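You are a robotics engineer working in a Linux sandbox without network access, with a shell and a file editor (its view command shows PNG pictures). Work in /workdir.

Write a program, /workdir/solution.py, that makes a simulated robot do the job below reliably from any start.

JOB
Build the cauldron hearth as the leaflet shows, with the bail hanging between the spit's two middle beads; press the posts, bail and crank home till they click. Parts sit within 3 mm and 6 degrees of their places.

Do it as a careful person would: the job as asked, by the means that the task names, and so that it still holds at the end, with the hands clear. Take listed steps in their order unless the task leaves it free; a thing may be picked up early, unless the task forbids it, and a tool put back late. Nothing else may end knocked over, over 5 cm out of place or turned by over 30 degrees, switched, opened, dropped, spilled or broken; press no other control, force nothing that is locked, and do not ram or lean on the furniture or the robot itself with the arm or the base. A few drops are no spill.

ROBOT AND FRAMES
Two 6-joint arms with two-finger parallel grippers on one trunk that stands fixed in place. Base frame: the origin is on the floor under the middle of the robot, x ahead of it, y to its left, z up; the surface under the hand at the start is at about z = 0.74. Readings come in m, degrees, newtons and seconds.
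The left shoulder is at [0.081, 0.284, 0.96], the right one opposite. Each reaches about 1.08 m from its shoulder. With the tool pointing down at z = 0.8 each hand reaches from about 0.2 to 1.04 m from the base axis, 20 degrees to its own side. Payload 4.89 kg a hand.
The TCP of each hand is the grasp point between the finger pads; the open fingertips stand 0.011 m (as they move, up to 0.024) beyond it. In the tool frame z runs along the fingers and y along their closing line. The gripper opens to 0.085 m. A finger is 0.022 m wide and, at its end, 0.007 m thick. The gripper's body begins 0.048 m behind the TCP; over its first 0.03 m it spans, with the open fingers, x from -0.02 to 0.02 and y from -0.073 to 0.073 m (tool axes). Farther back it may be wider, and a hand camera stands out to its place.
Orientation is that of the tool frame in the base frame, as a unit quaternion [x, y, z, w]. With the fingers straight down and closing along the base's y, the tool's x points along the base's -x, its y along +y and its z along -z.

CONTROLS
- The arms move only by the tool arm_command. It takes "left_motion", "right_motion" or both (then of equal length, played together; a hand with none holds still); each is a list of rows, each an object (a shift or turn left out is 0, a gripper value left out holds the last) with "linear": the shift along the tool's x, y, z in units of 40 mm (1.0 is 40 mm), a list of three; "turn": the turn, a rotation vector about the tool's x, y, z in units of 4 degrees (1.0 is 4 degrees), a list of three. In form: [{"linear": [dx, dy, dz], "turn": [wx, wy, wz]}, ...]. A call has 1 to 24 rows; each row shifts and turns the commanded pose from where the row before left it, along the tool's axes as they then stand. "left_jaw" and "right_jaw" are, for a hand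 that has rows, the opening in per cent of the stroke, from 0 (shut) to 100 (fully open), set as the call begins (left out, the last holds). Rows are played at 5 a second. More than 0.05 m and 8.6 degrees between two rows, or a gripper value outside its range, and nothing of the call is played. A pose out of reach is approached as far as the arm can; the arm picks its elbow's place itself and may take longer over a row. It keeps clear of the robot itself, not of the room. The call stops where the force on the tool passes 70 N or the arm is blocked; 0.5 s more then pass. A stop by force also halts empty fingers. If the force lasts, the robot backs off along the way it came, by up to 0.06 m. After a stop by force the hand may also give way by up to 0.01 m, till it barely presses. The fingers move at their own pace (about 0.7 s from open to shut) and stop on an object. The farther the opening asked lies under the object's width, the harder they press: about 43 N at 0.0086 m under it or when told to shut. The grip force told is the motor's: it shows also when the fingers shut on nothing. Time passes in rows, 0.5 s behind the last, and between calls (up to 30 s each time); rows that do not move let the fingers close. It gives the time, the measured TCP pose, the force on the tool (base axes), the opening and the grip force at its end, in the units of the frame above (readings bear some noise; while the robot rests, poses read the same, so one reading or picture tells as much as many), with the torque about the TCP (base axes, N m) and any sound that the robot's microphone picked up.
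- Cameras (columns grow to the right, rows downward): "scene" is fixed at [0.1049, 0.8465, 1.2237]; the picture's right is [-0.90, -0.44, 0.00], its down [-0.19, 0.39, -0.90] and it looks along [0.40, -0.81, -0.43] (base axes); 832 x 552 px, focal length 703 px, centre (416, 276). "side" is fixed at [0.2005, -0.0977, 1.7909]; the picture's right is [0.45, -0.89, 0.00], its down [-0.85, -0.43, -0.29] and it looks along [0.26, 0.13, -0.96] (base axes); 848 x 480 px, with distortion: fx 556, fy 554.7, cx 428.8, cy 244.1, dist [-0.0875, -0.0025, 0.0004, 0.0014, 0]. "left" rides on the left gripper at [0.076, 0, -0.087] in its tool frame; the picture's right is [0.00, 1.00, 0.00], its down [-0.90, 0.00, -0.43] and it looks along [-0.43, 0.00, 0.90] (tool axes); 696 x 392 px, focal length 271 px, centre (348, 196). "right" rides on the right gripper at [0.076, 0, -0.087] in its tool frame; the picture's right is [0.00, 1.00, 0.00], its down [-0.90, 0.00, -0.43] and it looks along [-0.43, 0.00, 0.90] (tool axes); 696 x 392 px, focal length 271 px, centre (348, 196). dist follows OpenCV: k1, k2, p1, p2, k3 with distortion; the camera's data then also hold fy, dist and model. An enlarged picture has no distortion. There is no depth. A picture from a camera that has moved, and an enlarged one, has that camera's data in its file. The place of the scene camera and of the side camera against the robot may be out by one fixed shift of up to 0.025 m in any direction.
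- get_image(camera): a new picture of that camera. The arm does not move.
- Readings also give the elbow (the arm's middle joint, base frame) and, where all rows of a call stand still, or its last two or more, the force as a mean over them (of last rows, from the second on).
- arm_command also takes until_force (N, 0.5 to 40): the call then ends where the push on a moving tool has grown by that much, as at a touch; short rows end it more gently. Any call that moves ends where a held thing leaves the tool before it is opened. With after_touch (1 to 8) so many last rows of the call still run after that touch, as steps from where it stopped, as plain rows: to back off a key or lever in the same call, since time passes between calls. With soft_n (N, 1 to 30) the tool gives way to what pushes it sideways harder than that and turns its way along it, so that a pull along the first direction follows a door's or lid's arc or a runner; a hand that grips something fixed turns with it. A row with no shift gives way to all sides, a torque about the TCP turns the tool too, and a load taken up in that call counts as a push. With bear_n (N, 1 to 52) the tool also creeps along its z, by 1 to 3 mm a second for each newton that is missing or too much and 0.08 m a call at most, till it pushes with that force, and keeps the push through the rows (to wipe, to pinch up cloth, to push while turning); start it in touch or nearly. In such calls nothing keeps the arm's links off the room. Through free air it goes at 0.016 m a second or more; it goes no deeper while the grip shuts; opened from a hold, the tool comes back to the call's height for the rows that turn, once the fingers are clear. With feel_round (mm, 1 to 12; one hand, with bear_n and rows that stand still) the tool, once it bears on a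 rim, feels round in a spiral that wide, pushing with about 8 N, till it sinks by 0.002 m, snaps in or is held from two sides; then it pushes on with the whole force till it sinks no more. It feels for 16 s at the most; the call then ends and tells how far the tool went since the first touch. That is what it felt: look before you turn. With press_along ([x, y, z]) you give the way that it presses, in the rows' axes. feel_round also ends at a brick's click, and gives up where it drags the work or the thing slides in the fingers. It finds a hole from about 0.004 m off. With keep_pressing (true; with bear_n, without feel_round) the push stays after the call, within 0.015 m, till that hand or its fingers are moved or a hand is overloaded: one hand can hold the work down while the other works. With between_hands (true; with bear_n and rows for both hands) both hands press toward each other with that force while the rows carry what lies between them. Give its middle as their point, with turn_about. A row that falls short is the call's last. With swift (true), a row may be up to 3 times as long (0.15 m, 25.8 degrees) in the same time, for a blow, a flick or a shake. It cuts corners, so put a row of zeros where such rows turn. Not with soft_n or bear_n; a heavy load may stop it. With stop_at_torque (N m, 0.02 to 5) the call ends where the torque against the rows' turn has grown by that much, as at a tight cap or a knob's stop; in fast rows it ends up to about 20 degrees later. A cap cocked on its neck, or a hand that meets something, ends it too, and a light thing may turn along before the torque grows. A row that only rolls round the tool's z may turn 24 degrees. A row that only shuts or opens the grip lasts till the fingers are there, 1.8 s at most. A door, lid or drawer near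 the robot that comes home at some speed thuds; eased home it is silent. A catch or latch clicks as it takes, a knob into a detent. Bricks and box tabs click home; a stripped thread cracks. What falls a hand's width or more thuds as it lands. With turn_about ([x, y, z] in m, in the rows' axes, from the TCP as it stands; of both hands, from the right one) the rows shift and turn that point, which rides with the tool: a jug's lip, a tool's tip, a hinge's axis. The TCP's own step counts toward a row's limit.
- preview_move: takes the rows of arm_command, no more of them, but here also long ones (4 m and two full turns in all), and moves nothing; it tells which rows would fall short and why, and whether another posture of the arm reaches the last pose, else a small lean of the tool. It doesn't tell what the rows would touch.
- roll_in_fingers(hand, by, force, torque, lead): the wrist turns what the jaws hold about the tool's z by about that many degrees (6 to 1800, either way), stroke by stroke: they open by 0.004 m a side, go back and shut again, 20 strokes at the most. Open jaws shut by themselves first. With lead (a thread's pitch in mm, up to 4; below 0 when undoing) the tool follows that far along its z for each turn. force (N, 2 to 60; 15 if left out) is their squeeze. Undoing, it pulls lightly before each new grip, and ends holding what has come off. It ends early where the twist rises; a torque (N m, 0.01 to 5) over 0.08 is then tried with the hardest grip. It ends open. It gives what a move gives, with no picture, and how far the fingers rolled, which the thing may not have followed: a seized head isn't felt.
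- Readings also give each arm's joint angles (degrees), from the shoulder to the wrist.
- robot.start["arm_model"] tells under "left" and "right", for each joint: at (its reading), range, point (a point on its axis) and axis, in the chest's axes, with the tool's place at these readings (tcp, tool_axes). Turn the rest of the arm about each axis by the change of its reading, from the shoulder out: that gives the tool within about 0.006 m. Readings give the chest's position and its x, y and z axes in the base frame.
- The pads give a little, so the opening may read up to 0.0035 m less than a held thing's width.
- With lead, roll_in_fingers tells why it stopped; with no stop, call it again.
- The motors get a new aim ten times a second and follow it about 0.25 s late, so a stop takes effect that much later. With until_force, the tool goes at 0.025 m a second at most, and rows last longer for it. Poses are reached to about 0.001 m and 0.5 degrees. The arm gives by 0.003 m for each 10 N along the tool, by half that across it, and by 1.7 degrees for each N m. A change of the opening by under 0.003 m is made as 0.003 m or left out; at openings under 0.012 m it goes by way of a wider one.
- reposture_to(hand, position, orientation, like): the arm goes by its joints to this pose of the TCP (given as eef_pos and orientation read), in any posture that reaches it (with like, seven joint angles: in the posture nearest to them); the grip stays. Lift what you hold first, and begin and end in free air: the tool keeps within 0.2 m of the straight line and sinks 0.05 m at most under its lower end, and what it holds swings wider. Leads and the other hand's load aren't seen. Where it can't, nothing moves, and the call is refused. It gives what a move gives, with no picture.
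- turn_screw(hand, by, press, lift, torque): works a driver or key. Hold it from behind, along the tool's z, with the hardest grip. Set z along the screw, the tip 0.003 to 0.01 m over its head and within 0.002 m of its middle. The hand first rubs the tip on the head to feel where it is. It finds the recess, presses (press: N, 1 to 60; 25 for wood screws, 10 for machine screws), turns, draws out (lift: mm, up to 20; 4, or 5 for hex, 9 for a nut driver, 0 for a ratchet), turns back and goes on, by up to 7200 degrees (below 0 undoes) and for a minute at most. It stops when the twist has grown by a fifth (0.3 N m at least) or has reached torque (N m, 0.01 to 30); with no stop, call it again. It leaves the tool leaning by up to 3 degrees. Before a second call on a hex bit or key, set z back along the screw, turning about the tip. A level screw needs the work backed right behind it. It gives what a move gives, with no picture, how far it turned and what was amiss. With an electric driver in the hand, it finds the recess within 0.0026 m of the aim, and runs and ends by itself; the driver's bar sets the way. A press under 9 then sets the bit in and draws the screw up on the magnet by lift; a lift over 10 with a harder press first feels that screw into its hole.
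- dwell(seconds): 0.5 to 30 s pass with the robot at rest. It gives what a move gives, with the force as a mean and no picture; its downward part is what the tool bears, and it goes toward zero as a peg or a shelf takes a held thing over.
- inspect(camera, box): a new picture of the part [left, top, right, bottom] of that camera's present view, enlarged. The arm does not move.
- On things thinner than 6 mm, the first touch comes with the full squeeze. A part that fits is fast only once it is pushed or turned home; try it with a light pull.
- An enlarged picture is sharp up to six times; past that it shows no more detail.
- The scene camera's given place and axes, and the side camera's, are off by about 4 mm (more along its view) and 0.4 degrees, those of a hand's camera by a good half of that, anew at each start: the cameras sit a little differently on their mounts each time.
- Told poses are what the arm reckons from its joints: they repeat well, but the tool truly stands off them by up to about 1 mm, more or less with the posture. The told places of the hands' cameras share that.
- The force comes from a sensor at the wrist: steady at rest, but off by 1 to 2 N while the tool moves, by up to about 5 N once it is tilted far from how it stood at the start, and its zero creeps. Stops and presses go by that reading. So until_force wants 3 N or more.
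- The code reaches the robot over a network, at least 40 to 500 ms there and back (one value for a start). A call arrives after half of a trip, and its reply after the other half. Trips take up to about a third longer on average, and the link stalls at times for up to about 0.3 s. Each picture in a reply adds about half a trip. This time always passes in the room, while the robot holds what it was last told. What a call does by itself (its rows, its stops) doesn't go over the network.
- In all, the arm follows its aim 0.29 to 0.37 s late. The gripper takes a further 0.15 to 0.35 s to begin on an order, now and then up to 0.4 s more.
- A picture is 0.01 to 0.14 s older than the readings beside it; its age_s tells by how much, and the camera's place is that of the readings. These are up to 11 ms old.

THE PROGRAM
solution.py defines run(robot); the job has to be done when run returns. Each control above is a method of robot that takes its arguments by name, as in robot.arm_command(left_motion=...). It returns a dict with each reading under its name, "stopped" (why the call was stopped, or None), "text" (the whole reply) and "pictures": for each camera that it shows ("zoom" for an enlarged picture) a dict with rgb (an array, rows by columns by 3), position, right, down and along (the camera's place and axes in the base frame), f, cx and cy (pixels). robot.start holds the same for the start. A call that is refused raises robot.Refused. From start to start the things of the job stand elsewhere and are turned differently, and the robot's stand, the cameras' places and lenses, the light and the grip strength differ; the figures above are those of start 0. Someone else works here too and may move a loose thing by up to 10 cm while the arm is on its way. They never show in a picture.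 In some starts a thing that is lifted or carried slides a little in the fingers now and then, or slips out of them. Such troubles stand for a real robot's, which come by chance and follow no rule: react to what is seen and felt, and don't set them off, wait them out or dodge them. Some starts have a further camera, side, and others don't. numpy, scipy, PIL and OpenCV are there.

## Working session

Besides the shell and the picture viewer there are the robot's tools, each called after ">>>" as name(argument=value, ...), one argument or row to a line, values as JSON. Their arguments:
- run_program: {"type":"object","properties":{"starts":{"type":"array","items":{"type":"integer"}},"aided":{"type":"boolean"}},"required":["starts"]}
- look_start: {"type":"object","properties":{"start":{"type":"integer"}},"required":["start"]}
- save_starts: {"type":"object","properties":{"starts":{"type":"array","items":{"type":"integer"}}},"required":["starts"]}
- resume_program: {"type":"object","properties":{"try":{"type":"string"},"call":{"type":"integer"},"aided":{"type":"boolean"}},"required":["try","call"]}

Start 0 reads:
time_s: 0.0
left_eef_pos: [0.5654, 0.3637, 1.0493]
left_orientation: [0.0, 1.0, 0.0, 0.0]
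left_wrist_force: [0.0, 0.0, 0.0]
left_moment: [0.0, 0.0, 0.0]
left_gripper_width: 0.0853
left_gripper_force: 0.1
left_joint angles: [-8.9, 1.3, 0.0, 102.5, 103.8, 90.0, -8.9]
left_elbow: [0.0709, 0.415, 1.3849]
right_eef_pos: [0.5528, -0.0929, 1.0799]
right_orientation: [0.0, 1.0, 0.0, 0.0]
right_wrist_force: [0.0, 0.0, 0.0]
right_moment: [0.0, 0.0, 0.0]
right_gripper_width: 0.0853
right_gripper_force: 0.1
right_joint angles: [20.5, 11.9, 0.0, 86.0, 98.0, 90.0, 20.4]
right_elbow: [0.14, -0.3832, 1.376]
chest position: [-0.0, 0.0001, 0.9599]
chest axes: [[1.0, 0.0, 0.0], [0.0, 1.0, 0.0], [0.0, 0.0, 1.0]]
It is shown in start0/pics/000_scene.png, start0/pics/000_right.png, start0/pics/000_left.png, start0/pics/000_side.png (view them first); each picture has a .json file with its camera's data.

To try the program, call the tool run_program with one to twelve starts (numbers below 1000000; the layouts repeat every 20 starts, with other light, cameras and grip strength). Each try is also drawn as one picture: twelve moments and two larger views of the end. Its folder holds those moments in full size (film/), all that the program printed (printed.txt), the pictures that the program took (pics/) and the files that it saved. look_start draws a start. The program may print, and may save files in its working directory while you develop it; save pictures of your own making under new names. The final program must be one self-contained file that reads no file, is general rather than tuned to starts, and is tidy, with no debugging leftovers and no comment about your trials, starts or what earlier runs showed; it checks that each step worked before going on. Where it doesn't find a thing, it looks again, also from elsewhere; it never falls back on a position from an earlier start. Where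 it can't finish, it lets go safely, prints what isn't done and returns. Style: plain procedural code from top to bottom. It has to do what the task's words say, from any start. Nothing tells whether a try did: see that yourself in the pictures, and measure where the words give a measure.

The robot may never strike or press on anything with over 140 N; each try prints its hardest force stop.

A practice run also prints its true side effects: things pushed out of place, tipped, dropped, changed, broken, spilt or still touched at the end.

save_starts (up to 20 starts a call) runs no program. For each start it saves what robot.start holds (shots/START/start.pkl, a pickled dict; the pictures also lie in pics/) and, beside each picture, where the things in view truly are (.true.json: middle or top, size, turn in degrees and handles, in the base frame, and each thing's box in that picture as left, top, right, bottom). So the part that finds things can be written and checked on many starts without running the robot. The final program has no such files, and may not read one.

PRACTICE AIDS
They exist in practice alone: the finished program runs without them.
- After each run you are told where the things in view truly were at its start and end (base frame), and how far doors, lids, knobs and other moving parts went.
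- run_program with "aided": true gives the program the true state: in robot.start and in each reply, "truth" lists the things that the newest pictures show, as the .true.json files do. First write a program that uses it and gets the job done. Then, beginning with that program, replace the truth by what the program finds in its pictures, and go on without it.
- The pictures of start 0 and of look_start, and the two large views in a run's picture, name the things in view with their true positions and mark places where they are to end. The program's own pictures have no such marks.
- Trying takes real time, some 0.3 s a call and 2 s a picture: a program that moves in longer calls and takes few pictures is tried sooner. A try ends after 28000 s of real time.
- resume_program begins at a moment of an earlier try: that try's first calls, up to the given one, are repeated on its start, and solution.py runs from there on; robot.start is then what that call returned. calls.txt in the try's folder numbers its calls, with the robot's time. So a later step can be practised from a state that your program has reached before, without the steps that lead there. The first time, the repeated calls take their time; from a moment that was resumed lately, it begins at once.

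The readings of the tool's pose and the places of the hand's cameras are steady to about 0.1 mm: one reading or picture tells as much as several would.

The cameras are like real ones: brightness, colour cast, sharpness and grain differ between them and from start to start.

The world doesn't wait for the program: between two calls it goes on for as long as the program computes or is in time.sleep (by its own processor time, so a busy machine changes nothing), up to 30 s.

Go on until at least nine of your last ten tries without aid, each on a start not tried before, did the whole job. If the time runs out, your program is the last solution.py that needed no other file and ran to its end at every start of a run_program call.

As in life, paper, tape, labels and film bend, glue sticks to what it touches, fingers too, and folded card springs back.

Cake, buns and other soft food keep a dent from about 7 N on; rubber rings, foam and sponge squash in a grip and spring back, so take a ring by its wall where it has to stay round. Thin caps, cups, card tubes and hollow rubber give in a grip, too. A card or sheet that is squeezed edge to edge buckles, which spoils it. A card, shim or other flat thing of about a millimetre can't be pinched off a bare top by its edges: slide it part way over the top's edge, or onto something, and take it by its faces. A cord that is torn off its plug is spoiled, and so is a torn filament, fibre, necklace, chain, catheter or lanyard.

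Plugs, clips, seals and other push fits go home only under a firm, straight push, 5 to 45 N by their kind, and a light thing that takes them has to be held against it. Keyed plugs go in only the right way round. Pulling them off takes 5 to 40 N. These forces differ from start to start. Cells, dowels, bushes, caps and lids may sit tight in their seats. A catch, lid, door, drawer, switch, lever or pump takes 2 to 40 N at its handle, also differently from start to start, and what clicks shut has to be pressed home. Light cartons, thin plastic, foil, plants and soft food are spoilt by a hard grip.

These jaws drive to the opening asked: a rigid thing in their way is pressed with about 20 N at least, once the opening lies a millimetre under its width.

```bash
cd /workdir; ls -laR . | head -50; cat start0/pics/*.json
```

```text
.:
total 16
drwxr-xr-x  4 agent agent 4096 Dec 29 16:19 .
drwxr-xr-x 22 root  root  4096 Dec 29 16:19 ..
drwxr-xr-x  2 agent agent 4096 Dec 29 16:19 pics
drwxr-xr-x  3 agent agent 4096 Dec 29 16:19 start0

./pics:
total 8
drwxr-xr-x 2 agent agent 4096 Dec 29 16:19 .
drwxr-xr-x 4 agent agent 4096 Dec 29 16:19 ..

./start0:
total 12
drwxr-xr-x 3 agent agent 4096 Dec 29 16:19 .
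drwxr-xr-x 4 agent agent 4096 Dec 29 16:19 ..
drwxr-xr-x 2 agent agent 4096 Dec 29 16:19 pics

./start0/pics:
total 2020
drwxr-xr-x 2 agent agent   4096 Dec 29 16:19 .
drwxr-xr-x 3 agent agent   4096 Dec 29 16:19 ..
-rw-r--r-- 1 agent agent    190 Jan  1  1970 000_left.json
-rw-r--r-- 1 agent agent 365782 Jan  1  1970 000_left.png
-rw-r--r-- 1 agent agent    196 Jan  1  1970 000_right.json
-rw-r--r-- 1 agent agent 347046 Jan  1  1970 000_right.png
-rw-r--r-- 1 agent agent    196 Jan  1  1970 000_scene.json
-rw-r--r-- 1 agent agent 731315 Jan  1  1970 000_scene.png
-rw-r--r-- 1 agent agent    278 Jan  1  1970 000_side.json
-rw-r--r-- 1 agent agent 593326 Jan  1  1970 000_side.png
{"position": [0.4894, 0.364, 1.1369], "right": [0.0002, 1.0, 0.0008], "down": [0.9029, -0.0005, 0.43], "along": [0.43, 0.0006, -0.9029], "f": 271.4, "cx": 348.0, "cy": 196.0, "age_s": 0.104}{"position": [0.4768, -0.0933, 1.1667], "right": [-0.0008, 1.0, 0.0005], "down": [0.9025, 0.0004, 0.4305], "along": [0.4305, 0.0008, -0.9025], "f": 271.4, "cx": 348.0, "cy": 196.0, "age_s": 0.106}{"position": [0.1049, 0.8465, 1.2237], "right": [-0.898, -0.4399, 0.0], "down": [-0.189, 0.3858, -0.903], "along": [0.3972, -0.8109, -0.4296], "f": 702.8, "cx": 416.0, "cy": 276.0, "age_s": 0.078}{"position": [0.2005, -0.0977, 1.7909], "right": [0.4507, -0.8927, 0.0], "down": [-0.8533, -0.4308, -0.2936], "along": [0.2621, 0.1323, -0.9559], "f": 556.0, "cx": 428.8, "cy": 244.1, "fy": 554.7, "dist": [-0.0875, -0.0025, 0.0004, 0.0014, 0], "model": "radial", "age_s": 0.106}
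```

View /workdir/start0/pics/000_scene.png

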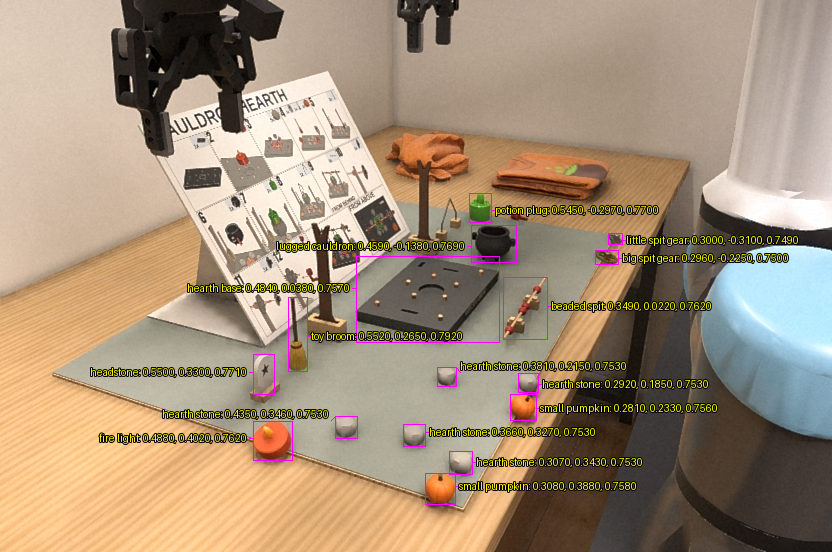

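View /workdir/start0/pics/000_right.png

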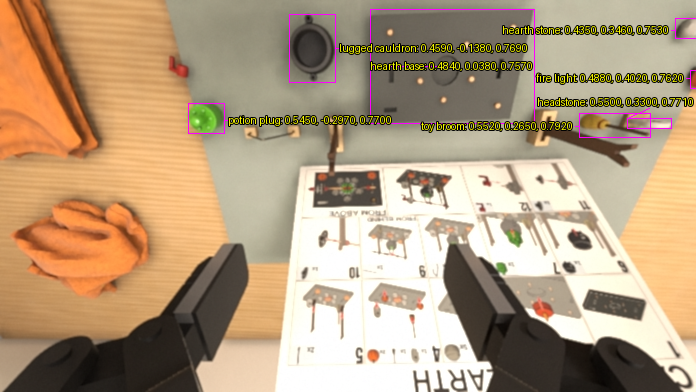

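View /workdir/start0/pics/000_left.png

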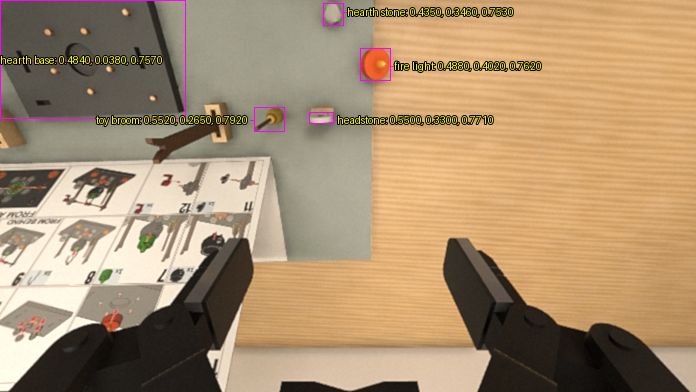

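View /workdir/start0/pics/000_side.png

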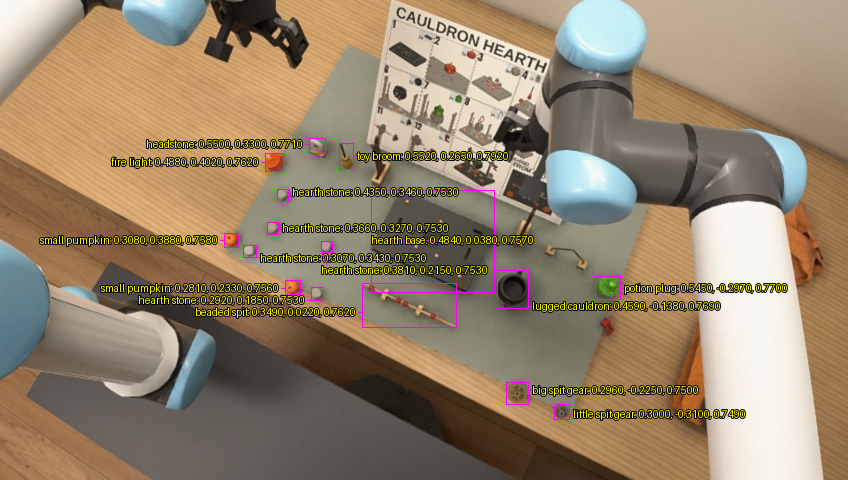

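>>> save_starts(
  starts=[0,1,2,3,4,5,6,7,8,9,10,11,12,13,14,15,16,17,18,19],
)

```text
shots/0: start.pkl, pics/000_scene.true.json, pics/000_right.true.json, pics/000_left.true.json, pics/000_side.true.json
shots/1: start.pkl, pics/000_scene.true.json, pics/000_right.true.json, pics/000_left.true.json, pics/000_side.true.json
shots/2: start.pkl, pics/000_scene.true.json, pics/000_right.true.json, pics/000_left.true.json, pics/000_side.true.json
shots/3: start.pkl, pics/000_scene.true.json, pics/000_right.true.json, pics/000_left.true.json, pics/000_side.true.json
shots/4: start.pkl, pics/000_scene.true.json, pics/000_right.true.json, pics/000_left.true.json, pics/000_side.true.json
shots/5: start.pkl, pics/000_scene.true.json, pics/000_right.true.json, pics/000_left.true.json, pics/000_side.true.json
shots/6: start.pkl, pics/000_scene.true.json, pics/000_right.true.json, pics/000_left.true.json, pics/000_side.true.json
shots/7: start.pkl, pics/000_scene.true.json, pics/000_right.true.json, pics/000_left.true.json, pics/000_side.true.json
shots/8: start.pkl, pics/000_scene.true.json, pics/000_right.true.json, pics/000_left.true.json, pics/000_side.true.json
shots/9: start.pkl, pics/000_scene.true.json, pics/000_right.true.json, pics/000_left.true.json, pics/000_side.true.json
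shots/10: start.pkl, pics/000_scene.true.json, pics/000_right.true.json, pics/000_left.true.json, pics/000_side.true.json
shots/11: start.pkl, pics/000_scene.true.json, pics/000_right.true.json, pics/000_left.true.json, pics/000_side.true.json
shots/12: start.pkl, pics/000_scene.true.json, pics/000_right.true.json, pics/000_left.true.json, pics/000_side.true.json
shots/13: start.pkl, pics/000_scene.true.json, pics/000_right.true.json, pics/000_left.true.json, pics/000_side.true.json
shots/14: start.pkl, pics/000_scene.true.json, pics/000_right.true.json, pics/000_left.true.json, pics/000_side.true.json
shots/15: start.pkl, pics/000_scene.true.json, pics/000_right.true.json, pics/000_left.true.json, pics/000_side.true.json
shots/16: start.pkl, pics/000_scene.true.json, pics/000_right.true.json, pics/000_left.true.json, pics/000_side.true.json
shots/17: start.pkl, pics/000_scene.true.json, pics/000_right.true.json, pics/000_left.true.json, pics/000_side.true.json
shots/18: start.pkl, pics/000_scene.true.json, pics/000_right.true.json, pics/000_left.true.json, pics/000_side.true.json
shots/19: start.pkl, pics/000_scene.true.json, pics/000_right.true.json, pics/000_left.true.json, pics/000_side.true.json
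```

```bash
cd /workdir; ls shots shots/0 shots/0/*; nproc; free -g; python3 -c "import numpy, scipy, cv2, PIL; print(numpy.__version__, scipy.__version__, cv2.__version__, PIL.__version__)"; python3 --version; pip list 2>/dev/null
```

```text
shots/0/start.pkl

shots:
0
1
10
11
12
13
14
15
16
17
18
19
2
3
4
5
6
7
8
9

shots/0:
pics
start.pkl

shots/0/pics:
000_left.json
000_left.png
000_left.true.json
000_right.json
000_right.png
000_right.true.json
000_scene.json
000_scene.png
000_scene.true.json
000_side.json
000_side.png
000_side.true.json
2
               total        used        free      shared  buff/cache   available
Mem:               3           0           3           0           0           3
Swap:              0           0           0
2.3.5 1.16.1 4.12.0 12.3.0
Python 3.13.15
```

```bash
cd /workdir; for f in shots/0/pics/*.true.json; do echo $f; cat $f; echo; done; python3 -c "
import pickle
s=pickle.load(open('shots/0/start.pkl','rb'))
for k,v in s.items():
    if k!='pictures': print(k, repr(v)[:3000])
for k,v in s['pictures'].items(): print(k, {a:(b if a!='rgb' else b.shape) for a,b in v.items()})
"
```

```text
shots/0/pics/000_left.true.json
{"time_s": 0.0, "things": [{"name": "hearth base", "centre": [0.484, 0.038, 0.757], "size": [0.2, 0.132, 0.023], "yaw": -88.0, "tilt": 0, "foot_top_z": [0.746, 0.769], "box": [0, 0, 185, 118]}, {"name": "fire light", "centre": [0.488, 0.402, 0.762], "size": [0.036, 0.036, 0.033], "yaw": 132.0, "tilt": 22, "foot_top_z": [0.737, 0.787], "box": [360, 48, 390, 80]}, {"name": "hearth stone", "centre": [0.292, 0.185, 0.753], "size": [0.022, 0.022, 0.015], "yaw": -89.0, "tilt": 0, "foot_top_z": [0.746, 0.761]}, {"name": "hearth stone", "centre": [0.366, 0.327, 0.753], "size": [0.022, 0.022, 0.015], "yaw": 49.0, "tilt":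 0, "foot_top_z": [0.746, 0.761]}, {"name": "hearth stone", "centre": [0.307, 0.343, 0.753], "size": [0.022, 0.022, 0.015], "yaw": -4.0, "tilt": 0, "foot_top_z": [0.746, 0.761]}, {"name": "hearth stone", "centre": [0.435, 0.346, 0.753], "size": [0.022, 0.022, 0.015], "yaw": 168.0, "tilt": 0, "foot_top_z": [0.746, 0.761], "box": [323, 3, 343, 25]}, {"name": "hearth stone", "centre": [0.381, 0.215, 0.753], "size": [0.022, 0.022, 0.015], "yaw": -162.0, "tilt": 0, "foot_top_z": [0.746, 0.761]}, {"name": "small pumpkin", "centre": [0.308, 0.388, 0.758], "size": [0.028, 0.028, 0.025], "yaw": -127.0, "tilt": 0, "foot_top_z": [0.746, 0.771]}, {"name": "small pumpkin", "centre": [0.281, 0.233, 0.756], "size": [0.028, 0.028, 0.025], "yaw": 43.0, "tilt": 22, "foot_top_z": [0.738, 0.775]}, {"name": "toy broom", "centre": [0.552, 0.265, 0.792], "size": [0.021, 0.021, 0.092], "yaw": -88.0, "tilt": 0, "foot_top_z": [0.746, 0.838], "box": [254, 107, 284, 131]}, {"name": "headstone", "centre": [0.55, 0.33, 0.771], "size": [0.028, 0.006, 0.05], "yaw": -88.0, "tilt": 0, "foot_top_z": [0.746, 0.795], "box": [309, 112, 333, 123]}, {"name": "lugged cauldron", "centre": [0.459, -0.138, 0.769], "size": [0.073, 0.058, 0.047], "yaw": 2.0, "tilt": 0, "foot_top_z": [0.746, 0.793]}, {"name": "potion plug", "centre": [0.545, -0.297, 0.77], "size": [0.039, 0.039, 0.048], "yaw": 156.0, "tilt": 0, "foot_top_z": [0.746, 0.794]}, {"name": "beaded spit", "centre": [0.349, 0.022, 0.762], "size": [0.012, 0.012, 0.192], "yaw": -178.0, "tilt": 90, "foot_top_z": [0.756, 0.767]}, {"name": "big spit gear", "centre": [0.296, -0.225, 0.75], "size": [0.037, 0.036, 0.01], "yaw": -141.0, "tilt": 14, "foot_top_z": [0.738, 0.761]}, {"name": "little spit gear", "centre": [0.3, -0.31, 0.749], "size": [0.025, 0.024, 0.01],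 "yaw": -63.0, "tilt": 21, "foot_top_z": [0.739, 0.76]}]}
shots/0/pics/000_right.true.json
{"time_s": 0.0, "things": [{"name": "hearth base", "centre": [0.484, 0.038, 0.757], "size": [0.2, 0.132, 0.023], "yaw": -88.0, "tilt": 0, "foot_top_z": [0.746, 0.769], "box": [370, 9, 534, 123]}, {"name": "fire light", "centre": [0.488, 0.402, 0.762], "size": [0.036, 0.036, 0.033], "yaw": 132.0, "tilt": 22, "foot_top_z": [0.737, 0.787], "box": [690, 70, 696, 88]}, {"name": "hearth stone", "centre": [0.292, 0.185, 0.753], "size": [0.022, 0.022, 0.015], "yaw": -89.0, "tilt": 0, "foot_top_z": [0.746, 0.761]}, {"name": "hearth stone", "centre": [0.366, 0.327, 0.753], "size": [0.022, 0.022, 0.015], "yaw": 49.0, "tilt": 0, "foot_top_z": [0.746, 0.761]}, {"name": "hearth stone", "centre": [0.307, 0.343, 0.753], "size": [0.022, 0.022, 0.015], "yaw": -4.0, "tilt": 0, "foot_top_z": [0.746, 0.761]}, {"name": "hearth stone", "centre": [0.435, 0.346, 0.753], "size": [0.022, 0.022, 0.015], "yaw": 168.0, "tilt": 0, "foot_top_z": [0.746, 0.761], "box": [675, 18, 696, 38]}, {"name": "hearth stone", "centre": [0.381, 0.215, 0.753], "size": [0.022, 0.022, 0.015], "yaw": -162.0, "tilt": 0, "foot_top_z": [0.746, 0.761]}, {"name": "small pumpkin", "centre": [0.308, 0.388, 0.758], "size": [0.028, 0.028, 0.025], "yaw": -127.0, "tilt": 0, "foot_top_z": [0.746, 0.771]}, {"name": "small pumpkin", "centre": [0.281, 0.233, 0.756], "size": [0.028, 0.028, 0.025], "yaw": 43.0, "tilt": 22, "foot_top_z": [0.738, 0.775]}, {"name": "toy broom", "centre": [0.552, 0.265, 0.792], "size": [0.021, 0.021, 0.092], "yaw": -88.0, "tilt": 0, "foot_top_z": [0.746, 0.838], "box": [579, 113, 650, 137]}, {"name": "headstone", "centre": [0.55, 0.33, 0.771], "size": [0.028, 0.006, 0.05], "yaw": -88.0, "tilt": 0, "foot_top_z": [0.746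, 0.795], "box": [627, 118, 671, 128]}, {"name": "lugged cauldron", "centre": [0.459, -0.138, 0.769], "size": [0.073, 0.058, 0.047], "yaw": 2.0, "tilt": 0, "foot_top_z": [0.746, 0.793], "box": [289, 14, 335, 82]}, {"name": "potion plug", "centre": [0.545, -0.297, 0.77], "size": [0.039, 0.039, 0.048], "yaw": 156.0, "tilt": 0, "foot_top_z": [0.746, 0.794], "box": [188, 103, 224, 133]}, {"name": "beaded spit", "centre": [0.349, 0.022, 0.762], "size": [0.012, 0.012, 0.192], "yaw": -178.0, "tilt": 90, "foot_top_z": [0.756, 0.767]}, {"name": "big spit gear", "centre": [0.296, -0.225, 0.75], "size": [0.037, 0.036, 0.01], "yaw": -141.0, "tilt": 14, "foot_top_z": [0.738, 0.761]}, {"name": "little spit gear", "centre": [0.3, -0.31, 0.749], "size": [0.025, 0.024, 0.01], "yaw": -63.0, "tilt": 21, "foot_top_z": [0.739, 0.76]}]}
shots/0/pics/000_scene.true.json
{"time_s": 0.0, "things": [{"name": "hearth base", "centre": [0.484, 0.038, 0.757], "size": [0.2, 0.132, 0.023], "yaw": -88.0, "tilt": 0, "foot_top_z": [0.746, 0.769], "box": [356, 256, 499, 342]}, {"name": "fire light", "centre": [0.488, 0.402, 0.762], "size": [0.036, 0.036, 0.033], "yaw": 132.0, "tilt": 22, "foot_top_z": [0.737, 0.787], "box": [253, 421, 292, 460]}, {"name": "hearth stone", "centre": [0.292, 0.185, 0.753], "size": [0.022, 0.022, 0.015], "yaw": -89.0, "tilt": 0, "foot_top_z": [0.746, 0.761], "box": [518, 373, 538, 392]}, {"name": "hearth stone", "centre": [0.366, 0.327, 0.753], "size": [0.022, 0.022, 0.015], "yaw": 49.0, "tilt": 0, "foot_top_z": [0.746, 0.761], "box": [403, 424, 425, 446]}, {"name": "hearth stone", "centre": [0.307, 0.343, 0.753], "size": [0.022, 0.022, 0.015], "yaw": -4.0, "tilt": 0, "foot_top_z": [0.746, 0.761], "box": [449, 451, 472, 474]}, {"name": "hearth stone", "centre": [0.435, 0.346,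 0.753], "size": [0.022, 0.022, 0.015], "yaw": 168.0, "tilt": 0, "foot_top_z": [0.746, 0.761], "box": [335, 416, 357, 438]}, {"name": "hearth stone", "centre": [0.381, 0.215, 0.753], "size": [0.022, 0.022, 0.015], "yaw": -162.0, "tilt": 0, "foot_top_z": [0.746, 0.761], "box": [437, 367, 456, 386]}, {"name": "small pumpkin", "centre": [0.308, 0.388, 0.758], "size": [0.028, 0.028, 0.025], "yaw": -127.0, "tilt": 0, "foot_top_z": [0.746, 0.771], "box": [425, 473, 455, 504]}, {"name": "small pumpkin", "centre": [0.281, 0.233, 0.756], "size": [0.028, 0.028, 0.025], "yaw": 43.0, "tilt": 22, "foot_top_z": [0.738, 0.775], "box": [510, 394, 536, 420]}, {"name": "toy broom", "centre": [0.552, 0.265, 0.792], "size": [0.021, 0.021, 0.092], "yaw": -88.0, "tilt": 0, "foot_top_z": [0.746, 0.838], "box": [288, 297, 307, 371]}, {"name": "headstone", "centre": [0.55, 0.33, 0.771], "size": [0.028, 0.006, 0.05], "yaw": -88.0, "tilt": 0, "foot_top_z": [0.746, 0.795], "box": [253, 354, 274, 394]}, {"name": "lugged cauldron", "centre": [0.459, -0.138, 0.769], "size": [0.073, 0.058, 0.047], "yaw": 2.0, "tilt": 0, "foot_top_z": [0.746, 0.793], "box": [471, 225, 516, 262]}, {"name": "potion plug", "centre": [0.545, -0.297, 0.77], "size": [0.039, 0.039, 0.048], "yaw": 156.0, "tilt": 0, "foot_top_z": [0.746, 0.794], "box": [469, 193, 491, 222]}, {"name": "beaded spit", "centre": [0.349, 0.022, 0.762], "size": [0.012, 0.012, 0.192], "yaw": -178.0, "tilt": 90, "foot_top_z": [0.756, 0.767], "box": [503, 277, 547, 339]}, {"name": "big spit gear", "centre": [0.296, -0.225, 0.75], "size": [0.037, 0.036, 0.01], "yaw": -141.0, "tilt": 14, "foot_top_z": [0.738, 0.761], "box": [595, 250, 618, 264]}, {"name": "little spit gear", "centre": [0.3, -0.31, 0.749], "size": [0.025, 0.024, 0.01], "yaw": -63.0, "tilt":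 21, "foot_top_z": [0.739, 0.76], "box": [608, 233, 622, 244]}]}
shots/0/pics/000_side.true.json
{"time_s": 0.0, "things": [{"name": "hearth base", "centre": [0.484, 0.038, 0.757], "size": [0.2, 0.132, 0.023], "yaw": -88.0, "tilt": 0, "foot_top_z": [0.746, 0.769], "box": [371, 190, 494, 292]}, {"name": "fire light", "centre": [0.488, 0.402, 0.762], "size": [0.036, 0.036, 0.033], "yaw": 132.0, "tilt": 22, "foot_top_z": [0.737, 0.787], "box": [265, 153, 283, 171]}, {"name": "hearth stone", "centre": [0.292, 0.185, 0.753], "size": [0.022, 0.022, 0.015], "yaw": -89.0, "tilt": 0, "foot_top_z": [0.746, 0.761], "box": [311, 287, 323, 300]}, {"name": "hearth stone", "centre": [0.366, 0.327, 0.753], "size": [0.022, 0.022, 0.015], "yaw": 49.0, "tilt": 0, "foot_top_z": [0.746, 0.761], "box": [267, 222, 278, 234]}, {"name": "hearth stone", "centre": [0.307, 0.343, 0.753], "size": [0.022, 0.022, 0.015], "yaw": -4.0, "tilt": 0, "foot_top_z": [0.746, 0.761], "box": [243, 245, 256, 257]}, {"name": "hearth stone", "centre": [0.435, 0.346, 0.753], "size": [0.022, 0.022, 0.015], "yaw": 168.0, "tilt": 0, "foot_top_z": [0.746, 0.761], "box": [277, 189, 288, 201]}, {"name": "hearth stone", "centre": [0.381, 0.215, 0.753], "size": [0.022, 0.022, 0.015], "yaw": -162.0, "tilt": 0, "foot_top_z": [0.746, 0.761], "box": [321, 241, 332, 252]}, {"name": "small pumpkin", "centre": [0.308, 0.388, 0.758], "size": [0.028, 0.028, 0.025], "yaw": -127.0, "tilt": 0, "foot_top_z": [0.746, 0.771], "box": [224, 233, 238, 247]}, {"name": "small pumpkin", "centre": [0.281, 0.233, 0.756], "size": [0.028, 0.028, 0.025], "yaw": 43.0, "tilt": 22, "foot_top_z": [0.738, 0.775], "box": [285, 280, 300, 294]}, {"name": "toy broom", "centre": [0.552, 0.265, 0.792], "size": [0.021, 0.021, 0.092], "yaw": -88.0, "tilt": 0, "foot_top_z":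 [0.746, 0.838], "box": [339, 143, 353, 169]}, {"name": "headstone", "centre": [0.55, 0.33, 0.771], "size": [0.028, 0.006, 0.05], "yaw": -88.0, "tilt": 0, "foot_top_z": [0.746, 0.795], "box": [309, 138, 325, 153]}, {"name": "lugged cauldron", "centre": [0.459, -0.138, 0.769], "size": [0.073, 0.058, 0.047], "yaw": 2.0, "tilt": 0, "foot_top_z": [0.746, 0.793], "box": [497, 270, 528, 308]}, {"name": "potion plug", "centre": [0.545, -0.297, 0.77], "size": [0.039, 0.039, 0.048], "yaw": 156.0, "tilt": 0, "foot_top_z": [0.746, 0.794], "box": [595, 276, 620, 299]}, {"name": "beaded spit", "centre": [0.349, 0.022, 0.762], "size": [0.012, 0.012, 0.192], "yaw": -178.0, "tilt": 90, "foot_top_z": [0.756, 0.767], "box": [362, 283, 456, 327]}, {"name": "big spit gear", "centre": [0.296, -0.225, 0.75], "size": [0.037, 0.036, 0.01], "yaw": -141.0, "tilt": 14, "foot_top_z": [0.738, 0.761], "box": [506, 382, 528, 404]}, {"name": "little spit gear", "centre": [0.3, -0.31, 0.749], "size": [0.025, 0.024, 0.01], "yaw": -63.0, "tilt": 21, "foot_top_z": [0.739, 0.76], "box": [554, 404, 569, 419]}]}
stopped None
text 'time_s: 0.0\nleft_eef_pos: [0.5654, 0.3637, 1.0493]\nleft_orientation: [0.0, 1.0, 0.0, 0.0]\nleft_wrist_force: [0.0, 0.0, 0.0]\nleft_moment: [0.0, 0.0, 0.0]\nleft_gripper_width: 0.0853\nleft_gripper_force: 0.1\nleft_joint angles: [-8.9, 1.3, 0.0, 102.5, 103.8, 90.0, -8.9]\nleft_elbow: [0.0709, 0.415, 1.3849]\nright_eef_pos: [0.5528, -0.0929, 1.0799]\nright_orientation: [0.0, 1.0, 0.0, 0.0]\nright_wrist_force: [0.0, 0.0, 0.0]\nright_moment: [0.0, 0.0, 0.0]\nright_gripper_width: 0.0853\nright_gripper_force: 0.1\nright_joint angles: [20.5, 11.9, 0.0, 86.0, 98.0, 90.0, 20.4]\nright_elbow: [0.14, -0.3832, 1.376]\nchest position: [-0.0, 0.0001, 0.9599]\nchest axes: [[1.0, 0.0, 0.0], [0.0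, 1.0, 0.0], [0.0, 0.0, 1.0]]'
time_s 0.0
left_eef_pos [0.5654, 0.3637, 1.0493]
left_orientation [0.0, 1.0, 0.0, 0.0]
left_wrist_force [0.0, 0.0, 0.0]
left_moment [0.0, 0.0, 0.0]
left_gripper_width 0.0853
left_gripper_force 0.1
left_joint angles [-8.9, 1.3, 0.0, 102.5, 103.8, 90.0, -8.9]
left_elbow [0.0709, 0.415, 1.3849]
right_eef_pos [0.5528, -0.0929, 1.0799]
right_orientation [0.0, 1.0, 0.0, 0.0]
right_wrist_force [0.0, 0.0, 0.0]
right_moment [0.0, 0.0, 0.0]
right_gripper_width 0.0853
right_gripper_force 0.1
right_joint angles [20.5, 11.9, 0.0, 86.0, 98.0, 90.0, 20.4]
right_elbow [0.14, -0.3832, 1.376]
chest position [-0.0, 0.0001, 0.9599]
chest axes [[1.0, 0.0, 0.0], [0.0, 1.0, 0.0], [0.0, 0.0, 1.0]]
arm_model {'left': {'at': [-8.92, 1.33, 0.0, 102.49, 103.82, 90.01, -8.94], 'range': [[-170.0, 170.0], [-95.0, 112.0], [0.0, 0.0], [2.0, 164.0], [-66.0, 273.0], [-170.0, 170.0], [-175.0, 175.0]], 'point': [[0.06, 0.42, 0.0], [0.0814, 0.2837, 0.0], [0.0814, 0.2837, 0.0], [0.0708, 0.4146, 0.4249], [0.4469, 0.4736, 0.3313], [0.4665, 0.3482, 0.3313], [0.5653, 0.3637, 0.2313]], 'axis': [[0.0, 0.0, -1.0], [-0.155, 0.9879, 0.0], [0.0, 0.0, 0.0], [-0.155, 0.9879, 0.0], [0.155, -0.9879, 0.0], [0.9879, 0.155, 0.0001], [-0.0001, -0.0002, 1.0]], 'slides': [False, False, False, False, False, False, False], 'tcp': [0.5654, 0.3637, 0.0893], 'tool_axes': [[-1.0, 0.0004, -0.0001], [0.0004, 1.0, 0.0002], [0.0001, 0.0002, -1.0]]}, 'right': {'at': [20.48, 11.9, 0.0, 86.02, 97.96, 90.01, 20.45], 'range': [[-170.0, 170.0], [-95.0, 112.0], [0.0, 0.0], [2.0, 164.0], [-66.0, 273.0], [-170.0, 170.0], [-175.0, 175.0]], 'point': [[0.06, -0.42, 0.0], [0.0117, -0.2907, 0.0], [0.0117, -0.2907, 0.0], [0.1396, -0.3828, 0.4159], [0.5034, -0.247, 0.3619], [0.4589, -0.128, 0.3619], [0.5527, -0.093, 0.2619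]], 'axis': [[0.0, 0.0, 1.0], [-0.3498, 0.9368, 0.0], [0.0, 0.0, 0.0], [-0.3498, 0.9368, 0.0], [0.3498, -0.9368, 0.0], [-0.9368, -0.3498, -0.0008], [0.0008, 0.0, -1.0]], 'slides': [False, False, False, False, False, False, False], 'tcp': [0.5528, -0.093, 0.1199], 'tool_axes': [[-1.0, -0.0005, -0.0008], [-0.0005, 1.0, 0.0], [0.0008, 0.0, -1.0]]}}
scene {'position': array([0.1049, 0.8465, 1.2237]), 'right': array([-0.898 , -0.4399,  0.    ]), 'down': array([-0.189 ,  0.3858, -0.903 ]), 'along': array([ 0.3972, -0.8109, -0.4296]), 'f': 702.8, 'cx': 416.0, 'cy': 276.0, 'age_s': 0.078, 'rgb': (552, 832, 3)}
right {'position': array([ 0.4768, -0.0933,  1.1667]), 'right': array([-8.e-04,  1.e+00,  5.e-04]), 'down': array([9.025e-01, 4.000e-04, 4.305e-01]), 'along': array([ 4.305e-01,  8.000e-04, -9.025e-01]), 'f': 271.4, 'cx': 348.0, 'cy': 196.0, 'age_s': 0.106, 'rgb': (392, 696, 3)}
left {'position': array([0.4894, 0.364 , 1.1369]), 'right': array([2.e-04, 1.e+00, 8.e-04]), 'down': array([ 9.029e-01, -5.000e-04,  4.300e-01]), 'along': array([ 4.300e-01,  6.000e-04, -9.029e-01]), 'f': 271.4, 'cx': 348.0, 'cy': 196.0, 'age_s': 0.104, 'rgb': (392, 696, 3)}
side {'position': array([ 0.2005, -0.0977,  1.7909]), 'right': array([ 0.4507, -0.8927,  0.    ]), 'down': array([-0.8533, -0.4308, -0.2936]), 'along': array([ 0.2621,  0.1323, -0.9559]), 'f': 556.0, 'cx': 428.8, 'cy': 244.1, 'fy': 554.7, 'dist': array([-0.0875, -0.0025,  0.0004,  0.0014,  0.    ]), 'model': 'radial', 'age_s': 0.106, 'rgb': (480, 848, 3)}
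```

```bash
cd /workdir; python3 -c "
from PIL import Image
ims=[Image.open(f'shots/{i}/pics/000_scene.png') for i in range(20)]
for k in range(2):
  W=Image.new('RGB',(3*660,4*438))
  for j,im in enumerate(ims[k*10:k*10+10]):
    W.paste(im.resize((660,438)),((j%3)*660,(j//3)*438))
  W.save(f'/tmp/m{k}.png')
print([im.size for im in ims])
"
```

```text
[(832, 552), (832, 552), (832, 552), (832, 552), (832, 552), (832, 552), (832, 552), (832, 552), (832, 552), (832, 552), (832, 552), (832, 552), (832, 552), (832, 552), (832, 552), (832, 552), (832, 552), (832, 552), (832, 552), (832, 552)]
```

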